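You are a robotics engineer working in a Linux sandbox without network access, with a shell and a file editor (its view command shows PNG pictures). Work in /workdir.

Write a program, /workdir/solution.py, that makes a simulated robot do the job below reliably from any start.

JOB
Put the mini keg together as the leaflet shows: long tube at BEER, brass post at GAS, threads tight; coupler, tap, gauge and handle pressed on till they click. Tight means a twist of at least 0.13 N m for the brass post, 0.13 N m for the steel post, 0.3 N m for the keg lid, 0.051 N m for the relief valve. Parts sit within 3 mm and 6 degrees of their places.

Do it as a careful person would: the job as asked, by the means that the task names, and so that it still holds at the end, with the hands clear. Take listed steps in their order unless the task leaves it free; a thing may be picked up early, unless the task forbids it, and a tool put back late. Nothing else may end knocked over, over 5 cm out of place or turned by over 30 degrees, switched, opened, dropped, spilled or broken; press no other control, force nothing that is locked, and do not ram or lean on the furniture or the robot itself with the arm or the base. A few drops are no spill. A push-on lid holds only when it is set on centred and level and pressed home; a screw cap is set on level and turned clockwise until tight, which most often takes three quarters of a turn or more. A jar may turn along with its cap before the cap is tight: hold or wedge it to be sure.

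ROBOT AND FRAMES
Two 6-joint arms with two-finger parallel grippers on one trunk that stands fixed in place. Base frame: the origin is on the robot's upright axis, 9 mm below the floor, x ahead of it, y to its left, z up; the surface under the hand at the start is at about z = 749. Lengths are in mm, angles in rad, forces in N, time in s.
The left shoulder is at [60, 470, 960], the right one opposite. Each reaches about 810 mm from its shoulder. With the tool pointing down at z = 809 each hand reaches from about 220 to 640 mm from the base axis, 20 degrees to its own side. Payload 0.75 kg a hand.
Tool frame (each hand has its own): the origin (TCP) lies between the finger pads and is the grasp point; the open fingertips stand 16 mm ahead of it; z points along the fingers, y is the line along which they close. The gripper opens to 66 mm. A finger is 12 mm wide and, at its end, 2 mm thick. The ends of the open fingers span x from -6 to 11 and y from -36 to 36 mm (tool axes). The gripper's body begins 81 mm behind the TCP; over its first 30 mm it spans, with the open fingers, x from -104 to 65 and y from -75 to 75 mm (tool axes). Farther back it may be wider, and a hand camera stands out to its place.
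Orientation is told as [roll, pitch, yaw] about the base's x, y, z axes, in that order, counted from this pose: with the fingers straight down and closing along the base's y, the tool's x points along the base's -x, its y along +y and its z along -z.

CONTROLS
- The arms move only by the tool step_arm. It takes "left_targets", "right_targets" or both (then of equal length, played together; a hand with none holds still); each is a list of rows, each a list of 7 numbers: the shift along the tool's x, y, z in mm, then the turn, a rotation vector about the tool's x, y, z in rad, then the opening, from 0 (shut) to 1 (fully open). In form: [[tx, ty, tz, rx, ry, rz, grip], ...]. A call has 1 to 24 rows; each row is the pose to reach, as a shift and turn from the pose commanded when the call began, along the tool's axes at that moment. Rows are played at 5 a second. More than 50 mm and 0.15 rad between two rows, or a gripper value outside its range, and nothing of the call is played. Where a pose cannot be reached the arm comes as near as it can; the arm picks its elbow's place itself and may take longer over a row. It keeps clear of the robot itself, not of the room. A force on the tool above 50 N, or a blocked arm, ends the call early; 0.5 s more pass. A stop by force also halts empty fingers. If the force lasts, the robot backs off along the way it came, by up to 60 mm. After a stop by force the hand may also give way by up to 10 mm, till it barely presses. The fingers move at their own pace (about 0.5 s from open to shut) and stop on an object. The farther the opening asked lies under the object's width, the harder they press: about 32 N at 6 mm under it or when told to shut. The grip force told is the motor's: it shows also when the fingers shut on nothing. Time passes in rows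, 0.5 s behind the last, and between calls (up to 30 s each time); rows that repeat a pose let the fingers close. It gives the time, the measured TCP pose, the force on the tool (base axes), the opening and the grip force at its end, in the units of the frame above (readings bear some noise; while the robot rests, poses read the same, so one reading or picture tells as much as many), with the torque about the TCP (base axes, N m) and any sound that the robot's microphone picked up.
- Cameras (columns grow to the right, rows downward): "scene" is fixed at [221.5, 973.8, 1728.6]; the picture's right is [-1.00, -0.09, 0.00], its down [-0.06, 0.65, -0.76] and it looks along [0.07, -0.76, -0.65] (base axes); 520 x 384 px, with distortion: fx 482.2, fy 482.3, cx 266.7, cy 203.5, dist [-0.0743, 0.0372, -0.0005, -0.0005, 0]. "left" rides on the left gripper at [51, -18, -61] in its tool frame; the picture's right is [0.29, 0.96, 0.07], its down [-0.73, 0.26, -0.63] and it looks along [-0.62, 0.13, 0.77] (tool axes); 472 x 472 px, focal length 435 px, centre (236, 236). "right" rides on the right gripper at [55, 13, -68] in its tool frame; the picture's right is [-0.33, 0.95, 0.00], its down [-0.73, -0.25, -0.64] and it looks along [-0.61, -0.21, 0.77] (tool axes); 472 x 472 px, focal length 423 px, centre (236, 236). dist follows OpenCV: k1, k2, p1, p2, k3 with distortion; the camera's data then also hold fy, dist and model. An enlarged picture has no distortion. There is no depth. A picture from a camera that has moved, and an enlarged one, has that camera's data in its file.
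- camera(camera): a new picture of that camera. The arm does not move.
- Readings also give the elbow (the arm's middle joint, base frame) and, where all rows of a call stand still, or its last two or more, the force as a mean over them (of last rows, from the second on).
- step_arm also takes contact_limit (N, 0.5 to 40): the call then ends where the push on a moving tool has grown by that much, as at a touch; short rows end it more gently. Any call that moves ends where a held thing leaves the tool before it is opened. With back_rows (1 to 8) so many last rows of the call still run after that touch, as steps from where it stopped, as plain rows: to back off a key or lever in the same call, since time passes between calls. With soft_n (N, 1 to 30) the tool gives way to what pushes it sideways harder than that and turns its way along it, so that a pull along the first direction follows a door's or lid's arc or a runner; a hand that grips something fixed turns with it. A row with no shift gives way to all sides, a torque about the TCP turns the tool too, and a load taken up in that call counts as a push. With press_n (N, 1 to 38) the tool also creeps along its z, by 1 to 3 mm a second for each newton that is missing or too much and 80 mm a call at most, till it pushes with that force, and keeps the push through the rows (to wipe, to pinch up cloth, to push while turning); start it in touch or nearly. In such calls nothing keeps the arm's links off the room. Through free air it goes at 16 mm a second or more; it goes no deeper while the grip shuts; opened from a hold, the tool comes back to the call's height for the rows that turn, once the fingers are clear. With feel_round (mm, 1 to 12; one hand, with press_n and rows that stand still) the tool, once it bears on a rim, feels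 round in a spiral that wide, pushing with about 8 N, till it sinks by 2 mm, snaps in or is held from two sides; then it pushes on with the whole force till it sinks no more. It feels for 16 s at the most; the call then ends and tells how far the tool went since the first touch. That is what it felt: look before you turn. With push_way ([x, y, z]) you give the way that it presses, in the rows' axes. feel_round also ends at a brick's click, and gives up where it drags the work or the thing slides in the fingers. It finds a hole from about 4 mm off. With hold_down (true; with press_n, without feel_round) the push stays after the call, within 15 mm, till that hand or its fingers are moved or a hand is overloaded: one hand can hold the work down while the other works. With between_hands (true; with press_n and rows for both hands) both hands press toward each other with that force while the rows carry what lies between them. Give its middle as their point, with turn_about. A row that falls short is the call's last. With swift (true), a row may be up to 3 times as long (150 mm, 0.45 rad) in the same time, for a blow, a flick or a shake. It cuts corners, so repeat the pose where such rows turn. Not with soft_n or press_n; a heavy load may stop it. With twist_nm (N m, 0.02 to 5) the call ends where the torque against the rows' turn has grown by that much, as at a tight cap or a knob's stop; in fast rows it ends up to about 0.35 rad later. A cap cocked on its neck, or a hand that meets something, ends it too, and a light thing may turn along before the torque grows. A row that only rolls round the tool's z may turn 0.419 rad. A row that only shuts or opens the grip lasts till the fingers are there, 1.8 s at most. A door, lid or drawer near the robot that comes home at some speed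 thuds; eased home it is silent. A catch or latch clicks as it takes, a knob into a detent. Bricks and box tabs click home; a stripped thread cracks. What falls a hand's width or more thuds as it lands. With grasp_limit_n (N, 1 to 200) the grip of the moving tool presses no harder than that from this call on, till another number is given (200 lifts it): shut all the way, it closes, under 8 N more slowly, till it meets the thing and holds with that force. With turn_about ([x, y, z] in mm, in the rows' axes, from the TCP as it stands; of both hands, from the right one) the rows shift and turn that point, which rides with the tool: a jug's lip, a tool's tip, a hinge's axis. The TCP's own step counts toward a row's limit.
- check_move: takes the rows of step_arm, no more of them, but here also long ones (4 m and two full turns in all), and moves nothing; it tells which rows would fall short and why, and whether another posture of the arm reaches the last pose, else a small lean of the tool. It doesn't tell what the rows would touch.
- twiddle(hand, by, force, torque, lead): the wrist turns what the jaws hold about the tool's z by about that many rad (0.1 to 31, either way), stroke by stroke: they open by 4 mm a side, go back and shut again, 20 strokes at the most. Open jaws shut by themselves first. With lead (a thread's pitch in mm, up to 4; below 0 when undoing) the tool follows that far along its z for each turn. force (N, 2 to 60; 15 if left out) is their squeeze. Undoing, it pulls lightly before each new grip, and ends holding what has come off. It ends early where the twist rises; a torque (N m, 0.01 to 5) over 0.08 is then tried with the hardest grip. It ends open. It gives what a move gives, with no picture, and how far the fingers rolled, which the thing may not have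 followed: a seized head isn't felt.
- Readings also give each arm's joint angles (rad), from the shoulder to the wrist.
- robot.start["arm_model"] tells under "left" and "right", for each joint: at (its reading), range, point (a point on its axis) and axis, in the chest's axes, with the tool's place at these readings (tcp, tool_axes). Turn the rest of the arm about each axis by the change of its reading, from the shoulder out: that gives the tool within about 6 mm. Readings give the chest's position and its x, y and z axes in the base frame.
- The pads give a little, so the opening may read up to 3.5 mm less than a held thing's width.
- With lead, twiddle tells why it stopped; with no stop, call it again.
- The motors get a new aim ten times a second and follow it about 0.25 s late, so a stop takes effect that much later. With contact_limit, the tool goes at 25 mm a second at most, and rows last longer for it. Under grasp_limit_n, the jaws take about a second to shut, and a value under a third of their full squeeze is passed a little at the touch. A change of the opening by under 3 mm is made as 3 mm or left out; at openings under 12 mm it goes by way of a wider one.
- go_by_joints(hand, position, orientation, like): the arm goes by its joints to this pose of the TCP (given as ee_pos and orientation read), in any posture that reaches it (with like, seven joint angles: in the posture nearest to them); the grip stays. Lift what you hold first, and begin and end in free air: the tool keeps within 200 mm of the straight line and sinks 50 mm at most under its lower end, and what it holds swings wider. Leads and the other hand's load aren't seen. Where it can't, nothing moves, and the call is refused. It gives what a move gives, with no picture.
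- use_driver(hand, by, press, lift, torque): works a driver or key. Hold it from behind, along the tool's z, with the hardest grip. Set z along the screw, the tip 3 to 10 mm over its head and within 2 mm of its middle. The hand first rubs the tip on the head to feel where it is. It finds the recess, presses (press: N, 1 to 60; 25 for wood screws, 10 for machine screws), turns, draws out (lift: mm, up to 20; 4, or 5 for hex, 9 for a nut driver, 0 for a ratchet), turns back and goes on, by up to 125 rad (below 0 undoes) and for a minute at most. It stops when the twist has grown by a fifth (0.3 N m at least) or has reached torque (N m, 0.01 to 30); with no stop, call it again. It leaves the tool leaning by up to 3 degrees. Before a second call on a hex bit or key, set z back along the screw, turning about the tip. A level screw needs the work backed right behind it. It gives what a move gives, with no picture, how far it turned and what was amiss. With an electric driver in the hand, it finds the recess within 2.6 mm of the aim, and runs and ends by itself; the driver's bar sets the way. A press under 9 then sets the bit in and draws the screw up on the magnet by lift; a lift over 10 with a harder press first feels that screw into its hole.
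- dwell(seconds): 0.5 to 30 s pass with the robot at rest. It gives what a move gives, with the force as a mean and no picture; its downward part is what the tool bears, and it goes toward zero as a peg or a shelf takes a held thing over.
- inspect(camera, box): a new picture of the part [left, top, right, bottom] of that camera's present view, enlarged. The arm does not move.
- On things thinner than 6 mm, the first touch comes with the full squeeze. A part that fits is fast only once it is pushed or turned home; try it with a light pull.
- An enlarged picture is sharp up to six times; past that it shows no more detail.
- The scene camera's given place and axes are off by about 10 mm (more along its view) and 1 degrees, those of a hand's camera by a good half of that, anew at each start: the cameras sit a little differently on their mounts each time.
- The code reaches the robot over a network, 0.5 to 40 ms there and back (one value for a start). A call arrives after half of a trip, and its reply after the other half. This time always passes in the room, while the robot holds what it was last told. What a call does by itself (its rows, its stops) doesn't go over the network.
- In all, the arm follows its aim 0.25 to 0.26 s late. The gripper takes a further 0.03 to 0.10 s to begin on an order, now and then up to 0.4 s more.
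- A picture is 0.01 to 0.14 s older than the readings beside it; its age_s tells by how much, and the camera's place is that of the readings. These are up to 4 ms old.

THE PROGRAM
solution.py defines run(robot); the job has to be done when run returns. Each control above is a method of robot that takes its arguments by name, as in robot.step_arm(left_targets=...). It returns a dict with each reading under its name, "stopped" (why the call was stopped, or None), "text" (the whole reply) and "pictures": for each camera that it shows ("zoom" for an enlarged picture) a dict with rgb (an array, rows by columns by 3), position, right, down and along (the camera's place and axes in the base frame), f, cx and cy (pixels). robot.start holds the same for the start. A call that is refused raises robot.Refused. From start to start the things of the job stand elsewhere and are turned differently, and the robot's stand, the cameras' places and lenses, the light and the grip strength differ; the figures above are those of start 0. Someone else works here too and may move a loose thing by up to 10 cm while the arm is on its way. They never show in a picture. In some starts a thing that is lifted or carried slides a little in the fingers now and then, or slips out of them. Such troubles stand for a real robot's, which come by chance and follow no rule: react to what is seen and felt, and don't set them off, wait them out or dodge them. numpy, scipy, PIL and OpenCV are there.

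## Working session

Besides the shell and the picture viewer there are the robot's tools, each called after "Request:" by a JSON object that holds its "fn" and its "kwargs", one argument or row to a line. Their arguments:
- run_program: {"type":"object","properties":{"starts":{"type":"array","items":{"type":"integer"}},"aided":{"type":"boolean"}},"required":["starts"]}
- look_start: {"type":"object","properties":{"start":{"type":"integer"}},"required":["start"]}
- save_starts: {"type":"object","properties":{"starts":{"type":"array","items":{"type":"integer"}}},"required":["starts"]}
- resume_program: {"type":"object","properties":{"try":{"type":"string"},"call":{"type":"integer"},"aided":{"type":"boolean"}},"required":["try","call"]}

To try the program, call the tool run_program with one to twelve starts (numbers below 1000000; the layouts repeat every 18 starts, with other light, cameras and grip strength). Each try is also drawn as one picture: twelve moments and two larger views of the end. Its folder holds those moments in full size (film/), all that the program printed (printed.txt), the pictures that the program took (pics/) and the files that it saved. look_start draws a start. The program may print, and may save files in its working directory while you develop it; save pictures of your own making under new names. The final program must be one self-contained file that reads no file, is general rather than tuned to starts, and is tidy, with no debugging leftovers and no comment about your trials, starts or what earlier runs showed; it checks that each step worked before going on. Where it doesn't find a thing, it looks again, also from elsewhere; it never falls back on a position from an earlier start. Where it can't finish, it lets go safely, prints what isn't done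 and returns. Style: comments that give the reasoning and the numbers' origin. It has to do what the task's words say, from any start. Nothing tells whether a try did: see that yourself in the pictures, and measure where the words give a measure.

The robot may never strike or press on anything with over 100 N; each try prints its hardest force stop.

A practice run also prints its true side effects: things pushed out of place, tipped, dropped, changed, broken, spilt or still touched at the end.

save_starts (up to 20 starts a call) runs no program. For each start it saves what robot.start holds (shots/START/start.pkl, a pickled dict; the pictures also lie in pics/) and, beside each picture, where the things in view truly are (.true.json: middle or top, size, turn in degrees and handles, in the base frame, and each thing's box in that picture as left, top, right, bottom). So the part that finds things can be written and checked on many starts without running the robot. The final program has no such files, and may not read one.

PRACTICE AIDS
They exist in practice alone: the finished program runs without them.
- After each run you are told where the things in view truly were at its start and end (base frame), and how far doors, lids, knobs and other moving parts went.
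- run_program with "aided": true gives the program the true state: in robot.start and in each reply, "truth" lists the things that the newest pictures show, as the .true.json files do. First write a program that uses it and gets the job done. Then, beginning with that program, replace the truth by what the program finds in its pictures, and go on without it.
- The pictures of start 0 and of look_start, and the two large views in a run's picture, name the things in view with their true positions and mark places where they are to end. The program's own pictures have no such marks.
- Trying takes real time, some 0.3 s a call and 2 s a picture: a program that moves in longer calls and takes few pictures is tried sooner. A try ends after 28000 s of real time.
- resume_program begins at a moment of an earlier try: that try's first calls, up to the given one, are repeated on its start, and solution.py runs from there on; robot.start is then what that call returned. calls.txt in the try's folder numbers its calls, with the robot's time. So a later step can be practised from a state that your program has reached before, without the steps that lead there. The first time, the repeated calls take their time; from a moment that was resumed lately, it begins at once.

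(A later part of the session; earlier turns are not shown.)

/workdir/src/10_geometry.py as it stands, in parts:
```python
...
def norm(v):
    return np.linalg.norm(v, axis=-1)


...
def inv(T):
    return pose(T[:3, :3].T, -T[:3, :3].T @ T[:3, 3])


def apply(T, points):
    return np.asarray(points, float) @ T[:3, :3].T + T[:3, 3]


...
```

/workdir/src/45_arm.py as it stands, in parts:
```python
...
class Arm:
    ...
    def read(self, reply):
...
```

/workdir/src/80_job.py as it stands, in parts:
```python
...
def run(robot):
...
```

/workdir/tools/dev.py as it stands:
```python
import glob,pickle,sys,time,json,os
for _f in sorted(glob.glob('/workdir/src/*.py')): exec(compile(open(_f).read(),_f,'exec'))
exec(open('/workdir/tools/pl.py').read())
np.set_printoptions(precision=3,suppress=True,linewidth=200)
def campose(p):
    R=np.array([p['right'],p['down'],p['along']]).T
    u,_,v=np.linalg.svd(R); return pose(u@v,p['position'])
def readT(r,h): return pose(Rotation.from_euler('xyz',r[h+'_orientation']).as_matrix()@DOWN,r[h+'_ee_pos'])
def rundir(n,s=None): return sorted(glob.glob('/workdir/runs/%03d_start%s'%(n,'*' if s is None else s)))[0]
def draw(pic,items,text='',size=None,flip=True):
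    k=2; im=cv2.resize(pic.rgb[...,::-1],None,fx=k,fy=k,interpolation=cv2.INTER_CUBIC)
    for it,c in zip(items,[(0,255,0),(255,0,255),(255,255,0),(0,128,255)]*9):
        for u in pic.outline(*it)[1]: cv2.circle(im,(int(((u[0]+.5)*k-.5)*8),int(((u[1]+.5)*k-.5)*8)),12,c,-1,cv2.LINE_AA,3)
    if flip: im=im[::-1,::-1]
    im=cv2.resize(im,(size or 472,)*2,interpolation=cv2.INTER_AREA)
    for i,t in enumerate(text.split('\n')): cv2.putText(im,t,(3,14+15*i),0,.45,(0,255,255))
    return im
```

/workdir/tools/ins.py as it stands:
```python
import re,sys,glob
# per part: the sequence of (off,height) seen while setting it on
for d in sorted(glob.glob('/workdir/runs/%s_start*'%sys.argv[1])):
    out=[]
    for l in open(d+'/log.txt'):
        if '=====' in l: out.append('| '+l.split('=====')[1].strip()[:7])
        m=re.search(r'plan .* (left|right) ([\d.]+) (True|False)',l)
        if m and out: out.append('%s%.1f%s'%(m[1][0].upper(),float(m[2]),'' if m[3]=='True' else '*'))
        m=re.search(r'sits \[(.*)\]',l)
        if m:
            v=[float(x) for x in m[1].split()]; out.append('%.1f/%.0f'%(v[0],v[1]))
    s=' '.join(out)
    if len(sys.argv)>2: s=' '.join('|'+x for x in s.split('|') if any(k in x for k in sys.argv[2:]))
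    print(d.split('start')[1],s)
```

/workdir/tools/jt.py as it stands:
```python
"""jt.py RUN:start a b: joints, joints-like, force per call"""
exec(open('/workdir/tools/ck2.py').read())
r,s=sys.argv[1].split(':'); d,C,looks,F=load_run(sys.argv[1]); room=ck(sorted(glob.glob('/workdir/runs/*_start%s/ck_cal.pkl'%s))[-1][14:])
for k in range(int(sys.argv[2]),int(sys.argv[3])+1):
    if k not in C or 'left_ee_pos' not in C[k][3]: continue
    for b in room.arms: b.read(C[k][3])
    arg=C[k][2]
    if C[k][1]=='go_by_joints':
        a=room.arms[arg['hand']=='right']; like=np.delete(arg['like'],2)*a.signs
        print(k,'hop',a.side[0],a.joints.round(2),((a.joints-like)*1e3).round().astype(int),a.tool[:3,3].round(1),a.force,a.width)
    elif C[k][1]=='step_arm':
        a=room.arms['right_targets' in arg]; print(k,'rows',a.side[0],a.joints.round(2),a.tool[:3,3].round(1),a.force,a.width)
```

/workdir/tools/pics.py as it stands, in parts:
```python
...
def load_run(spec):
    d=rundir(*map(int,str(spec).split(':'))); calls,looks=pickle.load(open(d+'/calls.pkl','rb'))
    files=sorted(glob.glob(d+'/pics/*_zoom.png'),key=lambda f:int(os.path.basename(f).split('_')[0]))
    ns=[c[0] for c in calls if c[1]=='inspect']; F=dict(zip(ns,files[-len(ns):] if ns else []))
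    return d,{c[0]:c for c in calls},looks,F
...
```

```bash
cd /workdir; sed -i 's/grep -v "twist\\|snap"/grep -v "torque grew\\|snap"/' tools/T; tools/T 044 | sed -E 's/#[0-9]+ (long tube|short tube|poppet|brass post|steel post|seal|lid|valve|coupler|tap|gauge|handle)\|/\1|/g' | cut -c1-900; python3 tools/ins.py 044 seal; for s in 37 38 39 40 41 42 43 44 45 46 47 48; do echo "== $s"; grep -h "hook\|on seat seal" runs/044_start$s/log.txt | sed -E 's/  */ /g; s/\[ /[/g; s/ \]/]/g; s/^(#[0-9]+) [0-9]+/\1/; s/([0-9]+\.[0-9]{2})[0-9]+/\1/g; s/on seat seal//' | head -7 | tr '\n' ' '; echo; done
```

```text
== 37
long tube|short tube|poppet|poppet|brass post|steel post|seal|lid|valve|coupler|tap|#1268 !right camera has no view of the work |gauge|handle|
== 38
long tube|short tube|poppet|poppet|brass post|steel post|seal|lid|valve|coupler|#1099 >> step_arm stopped in row 6 (right hand): the held thing left the tool; the commanded pose is now the m|#1099 !right arm was stopped: stopped in row 6 (right hand): the held thing left the tool; the commanded pose |tap|gauge|handle|#1475 >> step_arm stopped in row 6 (right hand): the held thing left the tool; the commanded pose is now the m|#1475 !right arm was stopped: stopped in row 6 (right hand): the held thing left the tool; the commanded pose |
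== 39
long tube|#454 !long tube does not go on |#601 !long tube does not go on |#741 !long tube does not go on |#759 >> step_arm None {'heard': 'thud'}|short tube|poppet|poppet|brass post|steel post|seal|#1467 !seal hangs on the neck's rim |#1470 TROUBLE no grasp brings the seal to its place |#1558 !seal does not sit on its seat |#1603 !seal does not sit on its seat |#1705 !seal hangs on the neck's rim |
== 40
long tube|short tube|poppet|poppet|brass post|steel post|seal|lid|valve|coupler|tap|gauge|handle|
== 41
long tube|short tube|poppet|poppet|brass post|steel post|seal|#889 !seal hangs on the neck's rim |#893 TROUBLE no grasp brings the seal to its place |lid|valve|coupler|#1299 >> step_arm stopped in row 4 (left hand): the held thing left the tool; the commanded pose is now the me|#1299 !left arm was stopped: stopped in row 4 (left hand): the held thing left the tool; the commanded pose is|#1464 TROUBLE no grasp brings the coupler to its place |#1470 TROUBLE no grasp brings the coupler to its place |#1476 TROUBLE no grasp brings the coupler to its place |#1482 TROUBLE no grasp brings the coupler to its place |
== 42
long tube|short tube|poppet|poppet|brass post|steel post|seal|#845 !seal hangs on the neck's rim |#848 TROUBLE no grasp brings the seal to its place |lid|valve|coupler|tap|gauge|handle|
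== 43
long tube|short tube|poppet|poppet|brass post|steel post|#579 >> step_arm stopped in row 6 (left hand): the held thing left the tool; the commanded pose is now the mea|#579 !left arm was stopped: stopped in row 6 (left hand): the held thing left the tool; the commanded pose is |seal|#882 >> step_arm stopped in row 5 (right hand): the held thing left the tool; the commanded pose is now the me|#882 !right arm was stopped: stopped in row 5 (right hand): the held thing left the tool; the commanded pose i|#895 !right arm does not reach the work |#1094 !seal is not found |#1177 !seal hangs on the neck's rim |#1180 TROUBLE no grasp brings the seal to its place |
== 44
long tube|short tube|poppet|poppet|brass post|steel post|seal|#778 !seal does not sit on its seat |#783 TROUBLE no grasp brings the seal to its place |#871 !seal hangs on the neck's rim |#874 TROUBLE no grasp brings the seal to its place |#959 !seal hangs on the neck's rim |
== 45
long tube|short tube|poppet|poppet|brass post|steel post|seal|lid|valve|coupler|tap|gauge|handle|
== 46
long tube|short tube|poppet|poppet|brass post|steel post|#694 !left arm has no free way |seal|lid|valve|coupler|tap|gauge|handle|
== 47
long tube|short tube|poppet|poppet|brass post|#447 >> step_arm stopped in row 9 (left hand): the held thing left the tool; the commanded pose is now the mea|#447 !left arm was stopped: stopped in row 9 (left hand): the held thing left the tool; the commanded pose is |steel post|seal|#793 >> step_arm stopped in row 13 (right hand): the held thing left the tool; the commanded pose is now the m|#793 !right arm was stopped: stopped in row 13 (right hand): the held thing left the tool; the commanded pose |#934 !seal is not found |#1054 !seal is not found |#1191 !seal is not found |#1343 !seal is not found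 |
== 48
long tube|short tube|poppet|poppet|brass post|steel post|seal|lid|valve|coupler|tap|gauge|handle|
37 | seal R2.0 8.6/32 3.7/39 0.5/24 1.0/15 
38 | seal R2.6 7.0/36 4.4/39 1.8/23 0.3/24 0.4/16 
39 | seal R3.5 6.0/34 2.7/37 0.4/25 2.1/14
40 | seal R2.3 6.8/33 3.1/39 0.4/24 0.6/16 
41 | seal L4.7 8.3/33 2.4/38 0.2/24 0.7/16 
42 | seal R2.2 7.5/33 2.7/38 0.4/24 0.6/15 
43 | seal R3.7 9.4/28 R0.8 16.5/52 R5.5*
44 | seal R2.2 8.1/32 3.0/41 0.4/24 0.4/15
45 | seal R2.5 5.7/34 2.7/39 0.8/24 0.7/15 
46 | seal R2.9 9.5/33 2.4/38 0.4/23 0.5/15 
47 | seal R2.9
48 | seal R2.2 7.5/35 3.7/38 1.3/25 0.5/23 0.8/15 
== 37
#771 hook [1.66 0.59 0.44] #785  0.65 173.66 0.86 [0.58 -0.38 0.00 -2.10] 
== 38
#799 hook [-0.42 2.20 0.55] #811  0.60 205.06 0.85 [3.05 9.07 0.27 -0.23] #827  0.69 159.50 0.91 [0.73 -0.30 0.00 -0.23] 
== 39
#1379 hook [1.34 -0.18 -0.78] #1390  0.31 298.61 0.58 [5.05 10.05 0.29 -0.01] #1406  0.28 173.41 0.41 [6.40 6.24 0.31 0.14] #1425  0.25 186.89 0.27 [7.2 5.67 0.27 -0.02] #1433  0.28 195.22 0.54 [6.97 6.00 0.27 -0.05] #1449  0.31 284.11 0.57 [4.94 8.18 0.25 -0.01] #1467  0.30 207.24 0.51 [6.02 6.86 0.28 -0.00] 
== 40
#792 hook [2.20 -1.15 -0.01] #803  0.69 168.72 0.85 [0.39 -0.24 0.00 -1.57] 
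== 41
#805 hook [0.93 -0.82 0.30] #818  0.35 230.97 0.58 [2.05 4.70 0.03 1.57] #841  0.37 301.60 0.65 [3.00 9.33 0.25 -0.07] #856  0.60 297.78 0.88 [5.20 9.47 0.37 0.12] #872  0.48 230.98 0.56 [6.06 7.40 0.4 -0.15] #889  0.36 301.10 0.67 [2.48 9.43 0.26 -0.04] #901  0.50 285.08 0.45 [3.22 8.85 0.34 -0.08] 
== 42
#761 hook [-1.72 2.57 -0.75] #774  0.37 244.22 0.56 [4.95 4.90 0.23 -0.14] #794  0.38 244.02 0.62 [7.16 8.59 0.36 0.12] #800  0.47 226.44 0.59 [6.97 7.89 0.37 0.06] #815  0.41 321.46 0.75 [4.06 11.19 0.28 0.05] #830  0.50 173.58 0.92 [5.13 8.67 0.38 0.21] #845  0.71 206.82 0.93 [4.20 9.31 0.33 -0.35] 
== 43
#1102  0.29 239.16 0.12 [1.41 6.66 0.02 0.] #1108  0.32 192.33 0.18 [3.33 5.48 0.23 0.06] #1127  0.29 241.30 0.20 [3.79 7.41 0.27 -0.08] #1145  0.30 183.39 0.27 [6.01 6.81 0.24 0.21] #1160  0.32 218.80 0.60 [6.36 8.44 0.33 -0.08] #1177  0.37 200.35 0.52 [6.22 6.70 0.32 0.07] 
== 44
#759 hook [2.39 -0.35 0.22] #772  0.37 115.94 0.22 [7.84 0.13 0.31 -0.17] #778  0.26 230.45 0.16 [3.09 1.81 0.06 1.83] #792  0.29 204.96 0.14 [4.34 3.03 0.28 -0.07] #798  0.29 257.60 0.23 [2.87 8.06 0.25 0.20] #820  0.28 207.06 0.12 [6.11 6.31 0.28 0.09] #836  0.30 200.11 0.17 [3.72 2.40 0.24 -0.24] 
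== 45
#865 hook [3.06 -0.14 -1.60] #878  0.56 326.05 0.86 [3.64 8.81 0.30 0.19] #894  0.69 168.84 0.86 [0.50 -0.17 0.00 0.19] 
== 46
#823 hook [-1.37 1.56 -0.87] #834  0.71 156.23 0.85 [0.62 -0.50 0.00 2.87] 
== 47
#802  0.24 189.93 0.08 [3.58 1.53 0.24 -0.20] #808  0.22 171.43 0.1 [6.64 2.95 0.32 0.17] #943  0.20 205.64 0.10 [3.43 7.08 0.27 0.33] #949  0.20 197.89 0.09 [3.79 0.86 0.22 0.27] #1063  0.21 207.01 0.10 [3.3 7.29 0.26 0.34] #1069  0.21 174.89 0.09 [3.95 0.78 0.23 0.19] #1200  0.20 206.08 0.10 [3.36 7.18 0.27 0.32] 
== 48
#766 hook [1.51 -0.21 0.14] #777  0.70 169.17 0.83 [0.19 -0.46 0.01 1.57] 
```

```bash
cd /workdir && cat > /tmp/v.py <<'E'
import subprocess,cv2,numpy as np,sys
rows=[]
for spec in sys.argv[3:]:
    r,ns=spec.split('=')
    subprocess.run(['python3','tools/pics.py',r,sys.argv[1],sys.argv[2]]+ns.split(','),capture_output=True); rows.append(cv2.imread('/tmp/m.png'))
cv2.imwrite('/tmp/m.png',np.vstack(rows))
E
cp /tmp/v.py tools/v.py; python3 tools/v.py 5 300 044:39=1377,1378,1389,1390,1466 044:42=759,760,773,774,844 044:44=757,758,771,772,778 044:41=803,804,817,818,856; tools/L 044 42 756 766;  tools/L 044 44 752 766
```

```text
#756 lower [-0.07 -0.07 -0.37] 0.0 [0.9 -0.1 1.9]
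#760 keg 0.70 310.60 [-0.24 0.14 0.00]
#760 in hand 0.56 317.98 0.74 [-0.02 0.09 0.32 -0.00 -0.01 0.00] [0.14 -0.1 15.45]
#760 sits [0.60 15.45 0.12 1.83]
#761 hook [-1.72 2.57 -0.75]
#762 lower [-1.69 2.30 3.46] 1.24 [2.1 7.6 0.3]
#763 lower [-1.37 1.51 1.64] -0.75 [1.9 8.6 0.3]
#764 lower [-1.20 1.20 -1.33] -2.75 [-0.7 4.1 2.]
#752 keg 0.70 396.78 [-0.16 0.17 0.00]
#752 in hand 0.50 314.04 0.68 [-0.02 0.06 -0.24 0.00 -0.00 0.00] [0.01 -0.25 23.89]
#752 sits [0.41 23.89 0.11 1.83]
#753 lower [-0.53 -0.18 3.75] 3.56 [0.6 0.6 2.4]
#754 lower [0.08 -0.07 -0.84] 0.0 [0.5 1.4 2.2]
#758 keg 0.78 396.20 [0.35 0.09 -0.00]
#758 in hand 0.48 258.54 0.67 [-0.15 -0.13 -0.09 -0.00 0.00 -0.00] [-0.46 -0.20 14.57]
#758 sits [0.38 14.57 0.12 1.83]
#759 hook [2.39 -0.35 0.22]
#760 lower [2.45 -0.27 6.36] 2.21 [0.3 -1.1 11.3]
```

View /tmp/m.png

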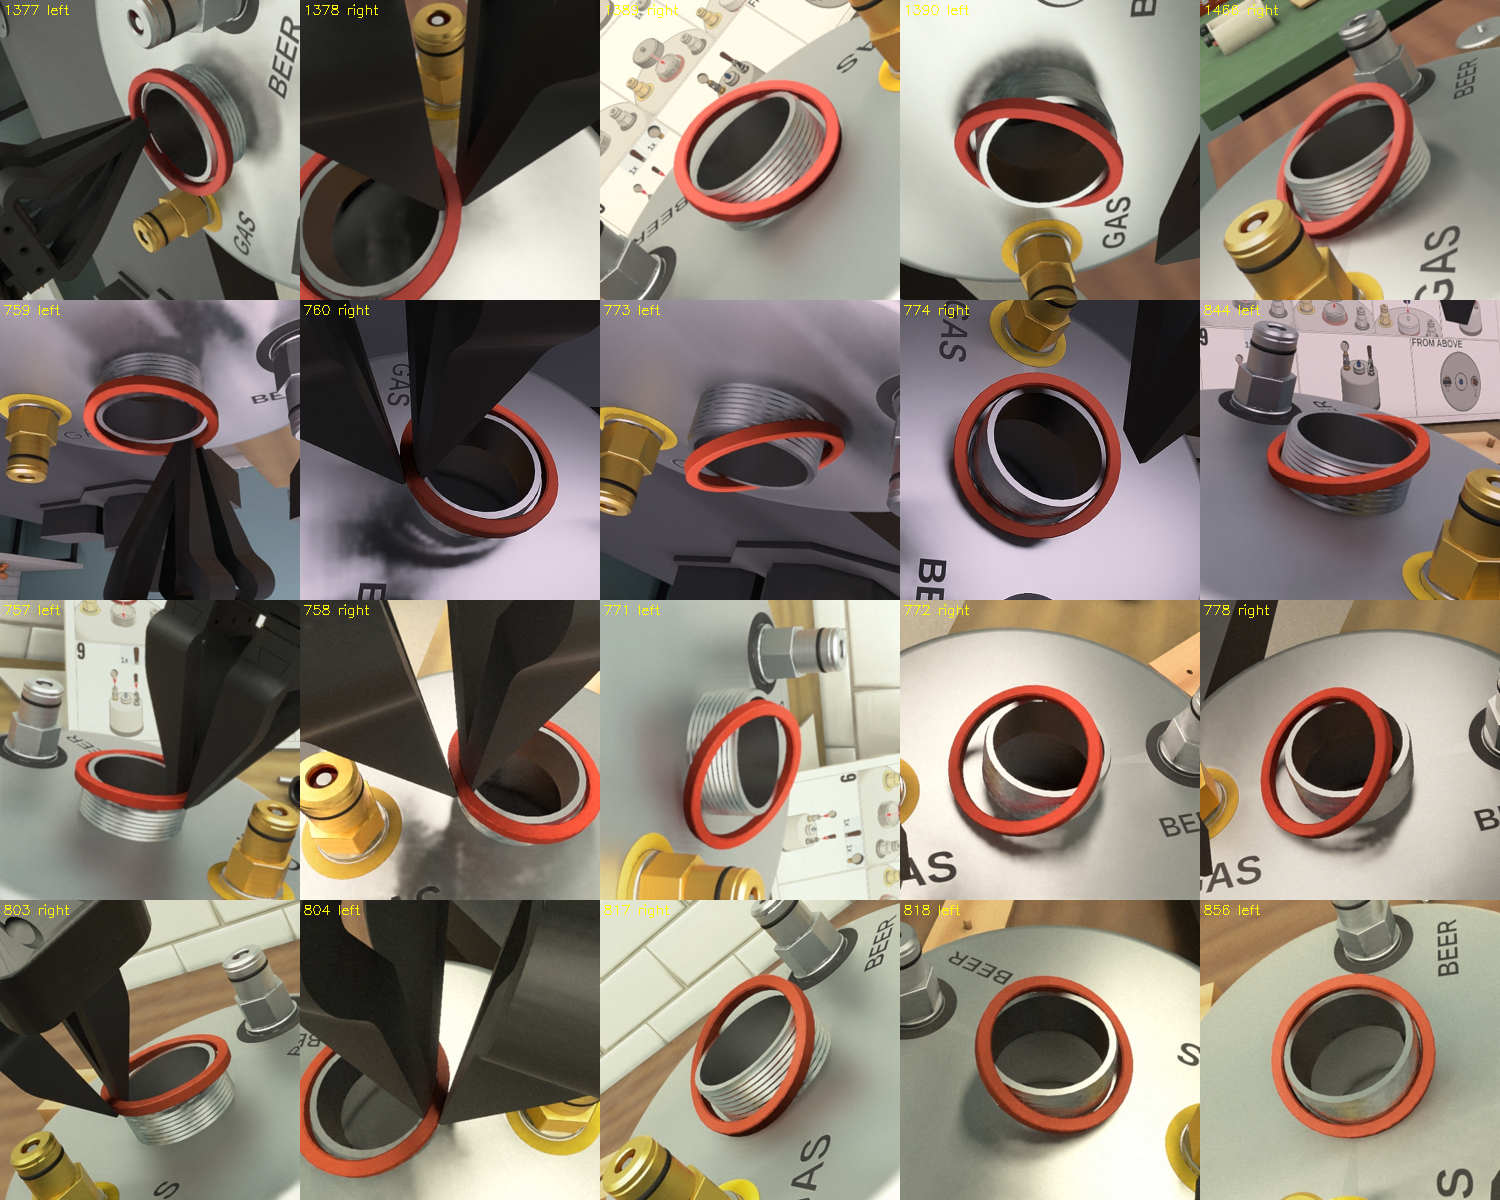

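```bash
cd /workdir && for x in "44 759 765" "42 763 769" "41 807 813" "39 1380 1386" "48 768 773"; do set -- $x; python3 tools/jt.py 044:$1 $2 $3 | sed -E 's/\[[^]]*\]//' | cut -c1-120; echo; done
```

```text
759 hop r  [-8 39 -2  2  0 -4] [261.5 -89.9 911.8] [ 4.6  7.2 -0.8] 4.1
760 hop r  [-6 -7 -3 -2  4 -4] [261.5 -89.9 911. ] [ 0.3 -1.1 11.3] 4.1
761 hop r  [ 0 21  6  1  0  0] [261.5 -89.8 910.8] [-0.8 -1.2  4.1] 4.1
762 rows r  [261.5 -89.9 910.9] [-0.5  0.5  5.9] 4.1
763 rows r  [261.  -89.8 910.8] [-0.9 -1.1  0.4] 6.3
764 rows r  [256.1 -90.1 951.5] [ 0.5  1.1 -3.1] 6.7
765 rows r  [ 278.3 -135.4  958.1] [2.1 4.5 0.8] 65.9

763 hop r  [ 9 36 -8  7  6  3] [ 291.7 -115.1  927.1] [1.9 8.6 0.3] 4.7
764 hop r  [11 -3  0  6 -4  0] [ 291.9 -115.5  924.1] [-0.7  4.1  2. ] 4.7
765 hop r  [-1 20  5  1  1  1] [ 291.9 -115.4  924.1] [ 0.9  1.2 -0.6] 4.7
766 rows r  [ 291.9 -115.4  924.1] [ 1.3  1.7 -0.2] 4.7
767 rows r  [ 292.2 -115.8  924.1] [-1.3 -2.2  0.5] 7.0
768 rows r  [ 291.2 -121.9  963.2] [ 0.1  0.  -3.6] 7.4
769 rows r  [ 319.4 -131.7  972. ] [3.8 4.1 0.4] 65.9

807 hop l  [-5  0 -3  1  3 -3] [290.  160.9 922.1] [ 0.7 -2.4  2.8] 4.6
808 hop l  [-2  2 -1 -1  3  1] [290.5 162.  919.1] [ 0.3 -0.2  2.2] 4.6
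809 hop l  [ 1 18  6  0  1 -2] [291.  162.3 919. ] [ 1.  -0.9 -0.1] 4.6
810 rows l  [291.  162.2 919.1] [ 1.2 -0.7 -0.1] 4.6
811 rows l  [290.3 162.1 919. ] [ 0.1 -0.1 -0.2] 7.0
812 rows l  [280.7 160.7 957.7] [-0.2  0.  -2.6] 7.0
813 rows l  [319.4 203.5 974.4] [-0.1  0.9 -4.4] 66.0

1380 hop r  [-3  0 -5 -5  7  4] [322.    2.5 941.8] [ 0.8 -1.5 13.1] 5.1
1381 hop r  [ 0 26  7  0  1  0] [321.9   2.5 941.8] [-0.5 -1.8  3. ] 5.1
1382 rows r  [321.9   2.5 941.8] [-1.1  0.3  3.5] 5.1
1383 rows r  [320.6   3.4 942.1] [-0.3  1.1  2.1] 8.2
1384 rows r  [315.   -2.9 981.5] [ 0.9  0.3 -2.3] 8.3
1385 rows r  [202.6  51.4 990.6] [ 0.2  6.3 -0.3] 65.6
1386 rows l  [359.3  65.1 987.8] [-0.6  0.9  2. ] 65.9

768 hop r  [-1 19  5  1  2 -1] [ 267.  -107.   918.3] [-0.1 -1.3 -2.2] 4.1
769 rows r  [ 267.  -107.   918.4] [ 0.5 -0.9 -1.9] 4.1
770 rows r  [ 266.9 -107.   918.4] [ 1.4  1.6 -0.2] 5.8
771 rows r  [ 261.5 -108.6  958. ] [-0.2 -1.1 -3. ] 5.8
772 rows r  [ 297.5 -147.2  977.4] [-0.6 -0.3 -3.2] 65.8
773 rows l  [142.6 -47.3 968.4] [ 0.3  4.4 -0.3] 66.1
```

```bash
cd /workdir && for d in runs/038_start*; do awk '/===== seal/{f=1} /===== lid/{f=0} f' $d/log.txt | grep "sits\|on seat\|lower" | grep -B2 -m1 "on seat" | sed -E 's/  */ /g; s/\[ /[/g; s/ \]/]/g; s/^(#[0-9]+) [0-9]+/\1/; s/([0-9]+\.[0-9]{2})[0-9]+/\1/g' | tr '\n' ' ' | sed "s/^/${d##*start} /; s/$/\n/"; done; grep -n '"seal"' old/src_ctx6/25_parts.py | tail -2 | cut -c1-200; sed -n '/^def let_go/,/^def pick/p' old/src_ctx6/65_handling.py; cat > /tmp/a.py <<'E'
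exec(open('/workdir/tools/ck2.py').read())
for s,n in ((37,770),(38,798),(39,1378),(40,791),(41,804),(42,760),(44,758),(45,864),(46,822),(48,765)):
    d,C,looks,F=load_run('044:%d'%s); L=looks[n]; T=[T for nm,T,h in L['things'] if nm=='seal'][0]; K=[T for nm,T,h in L['things'] if nm=='keg'][0]
    p=apply(inv(T)@L['tool'],np.array([3.25,0,16])); q=apply(inv(K)@L['tool'],np.array([3.25,0,16]))/L['scale']; print(s,'tip in ring r %.1f z %.1f'%(norm(p[:2])/L['scale'],p[2]),'tip in keg r %.1f z %.1f'%(norm(q[:2]),q[2]),'tool z',(inv(K)@L['tool'])[2,:3].round(2))
E
python3 /tmp/a.py
```

```text
20 #744 lower [-0.13 -1.06 -0.41] -4.44 [-3.5 -7.1 9.6] #748 sits [0.93 17.04 0.01 3.13] #758 on seat seal 0.66 157.97 0.80 [0.87 -0.58 0.01 3.13] 
22 #826 lower [0.19 0.56 0.30] -4.0 [-1.3 -1.5 14.2] #830 sits [0.41 17.74 0.00 -0.51] #840 on seat seal 0.65 169.27 0.90 [0.52 -0.38 0.00 -0.51] 
23 #813 lower [0.09 -0.52 1.18] -2.0 [-1.5 -0.1 15.5] #817 sits [0.63 18.28 0.00 -2.60] #827 on seat seal 0.67 199.03 0.91 [4.13 9.87 0.36 -0.17] 
25 #802 lower [1.34 0.17 0.32] -3.37 [-1.5 -1.3 15.2] #806 sits [1.32 16.90 0.00 -2.62] #816 on seat seal 0.65 167.21 0.81 [0.35 -0.29 0.00 -2.62] 
29 #1033 lower [-1.61 1.46 -0.36] -4.32 [-1.2 -0.8 14.1] #1037 sits [2.17 17.01 0.01 2.09] #1047 on seat seal 0.61 298.29 0.85 [3.98 9.56 0.38 0.27] 
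96:    "poppet": [(17, 10.5, 0)], "brass post": POST_PINCHES, "steel post": POST_PINCHES, "seal": [(6.3, 4.5, 0)],
110:         Seat("seal", 0, 19, 17.5, 0), Seat("lid", 0, 16.9, 9.5, 4.4), Seat("valve", 0, 28.4, 26.2, 21.4),
def let_go(arm, back=BACK_OFF):
    """Open the fingers and draw them back."""
    width, holding = arm.width, arm.held is not None
    if holding:
        arm.held.in_hand = arm.held = None
        for play in (-2, 2.5):  # ease off, then let it settle between the fingers: a quick release flicks a light part
            if width + play > arm.opening:
                arm.grip(width + play)
    if holding or arm.opening < width - 2:
        arm.grip(opening_for(width - 2))
    arm.engaged = False
    arm.line(arm.tool @ at(0, 0, -back), 8, 1)


def pick_up(room, part, move):
37 tip in ring r 23.1 z -0.7 tip in keg r 23.1 z 17.4 tool z [ 0.03 -0.13 -0.99]
38 tip in ring r 20.6 z -1.2 tip in keg r 20.9 z 16.6 tool z [ 0.   -0.02 -1.  ]
39 tip in ring r 24.4 z -0.1 tip in keg r 23.4 z 17.6 tool z [ 0.15  0.12 -0.98]
40 tip in ring r 24.5 z 0.1 tip in keg r 24.0 z 18.8 tool z [-0.   -0.12 -0.99]
41 tip in ring r 23.1 z -2.0 tip in keg r 23.1 z 17.1 tool z [ 0.18  0.14 -0.97]
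42 tip in ring r 24.6 z 0.6 tip in keg r 24.4 z 18.6 tool z [ 0.04 -0.12 -0.99]
44 tip in ring r 23.8 z -0.6 tip in keg r 23.6 z 16.9 tool z [ 0.   -0.12 -0.99]
45 tip in ring r 24.5 z 0.9 tip in keg r 24.5 z 18.4 tool z [ 0.   0.1 -1. ]
46 tip in ring r 23.7 z 1.4 tip in keg r 24.1 z 19.2 tool z [ 0.03 -0.01 -1.  ]
48 tip in ring r 22.6 z -1.0 tip in keg r 22.6 z 17.0 tool z [ 0.   -0.13 -0.99]
```

```bash
cd /workdir && tools/L 044 42 845 935 | grep -v "keg 0\|aim\|stand" | head -36 | cut -c1-100; tools/L 044 41 889 990 | grep "on seat\|push\|====" | cut -c1-100; tools/L 044 38 811 827 | grep "lower"
```

```text
#845 on seat seal 0.71 206.82 0.93 [4.20 9.31 0.33 -0.35]
#845 TROUBLE the seal hangs on the neck's rim 
#848 TROUBLE no grasp brings the seal to its place 
#856 on seat seal 0.61 324.12 0.86 [4.05 9.41 0.33 0.13]
#862 on seat seal 0.61 323.46 0.86 [4.06 9.38 0.33 0.13]
#862 push seal right 0.65 0.0 [1.02 0.36 1.54 0.06 1.21 -1.54]
#870 lower [-1.60 -1.06 15.64] 14.6 [-1.3 -1.5 10.4]
#878 on seat seal 0.67 172.00 0.85 [1.03 -0.54 0.01 0.13]
#879 TRUTH seal [([289.0, -83.0, 898.0], 6.0, 0, [896.0, 901.0])]
#879 TRUTH keg [([289.0, -83.0, 828.0], -4.0, 0, [742.0, 914.0])]
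#880 CHECKPOINT p6 880
#880 ===== lid
#885 examine lid 0.43 [0.74 0.43 0.97] [0.97 0.13 -1.11] [0.02 -0.00 1.]
#885 plan lid left 2.69 True tilt 0.34 59.75 [289.99 -85.46 906.93] 1.0
#887 relook 0.53 256.44 [-0.10 -0.03 -0.63 -0.00 0.00 -0.00]
#890 in [0.26 0.01 0.81]
#891 in [0.06 0.01 0.60]
#893 squeeze lid 58.2 59.75 [0. 0. 0.]
#900 in hand 0.64 410.52 0.99 [-0.15 0.18 1.06 -0.02 0.01 -0.] [-0.50 0.99 35.68]
#900 sits [1.05 35.68 0.02 1.83]
#914 in hand 0.63 419.24 0.99 [0.12 -0.06 -0.40 -0.00 -0.00 -0.] [-0.03 0.36 19.78]
#914 sits [0.38 19.78 0.00 1.83]
#915 lower [0.24 0.01 5.21] 6.05 [0.2 -1.2 0.3]
#916 lower [0.14 -0.17 1.89] 0.21 [1.1 2.7 10.7]
#920 in hand 0.62 420.09 0.99 [-0.05 -0.04 0.23 -0.00 0.00 -0.] [-0.05 0.13 11.48]
#920 sits [0.19 11.48 0.01 1.83]
#931 on seat lid 0.60 424.55 0.99 [0.44 11.65 0.00 1.83]
#889 on seat seal 0.36 301.10 0.67 [2.48 9.43 0.26 -0.04]
#901 on seat seal 0.50 285.08 0.45 [3.22 8.85 0.34 -0.08]
#907 on seat seal 0.46 301.54 0.48 [3.5 9.58 0.33 -0.14]
#907 push seal left 0.64 0.0 [-0.91 0.28 1.67 -0.02 1.14 0.53]
#924 on seat seal 0.35 300.52 0.66 [2.51 9.47 0.26 -0.06]
#924 push seal left 0.64 0.0 [-0.90 0.28 1.67 -0.02 1.14 -0.50]
#946 on seat seal 0.48 268.94 0.83 [4.77 8.21 0.38 -0.05]
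#946 push seal left 0.65 0.0 [-0.90 0.28 1.68 -0.02 1.13 -1.55]
#962 on seat seal 0.41 147.19 0.35 [0.64 -0.81 0.03 -0.06]
#964 ===== lid
#817 lower [0.21 -0.69 14.05] 14.57 [1.1 0.9 2.1]
#818 lower [0.15 -0.33 8.58] 9.05 [0.3 0.4 1.9]
#819 lower [-0.43 -0.23 2.54] 3.58 [1. 2.4 1.1]
#820 lower [-0.13 -0.18 -1.26] 0.0 [-0.5 0.9 1.9]
```

```bash
cd /workdir && wc -l src/*.py
```

```text
    12 src/00_head.py
    92 src/10_geometry.py
   168 src/20_solids.py
   116 src/25_parts.py
   189 src/30_picture.py
   109 src/35_chain.py
   133 src/40_room.py
   322 src/45_arm.py
   113 src/50_calibration.py
   112 src/55_recognise.py
   138 src/57_survey.py
   183 src/60_grasps.py
   201 src/62_looking.py
   217 src/65_handling.py
   130 src/70_setting.py
   142 src/72_fastening.py
    77 src/75_keg.py
   111 src/80_job.py
  2565 total
```

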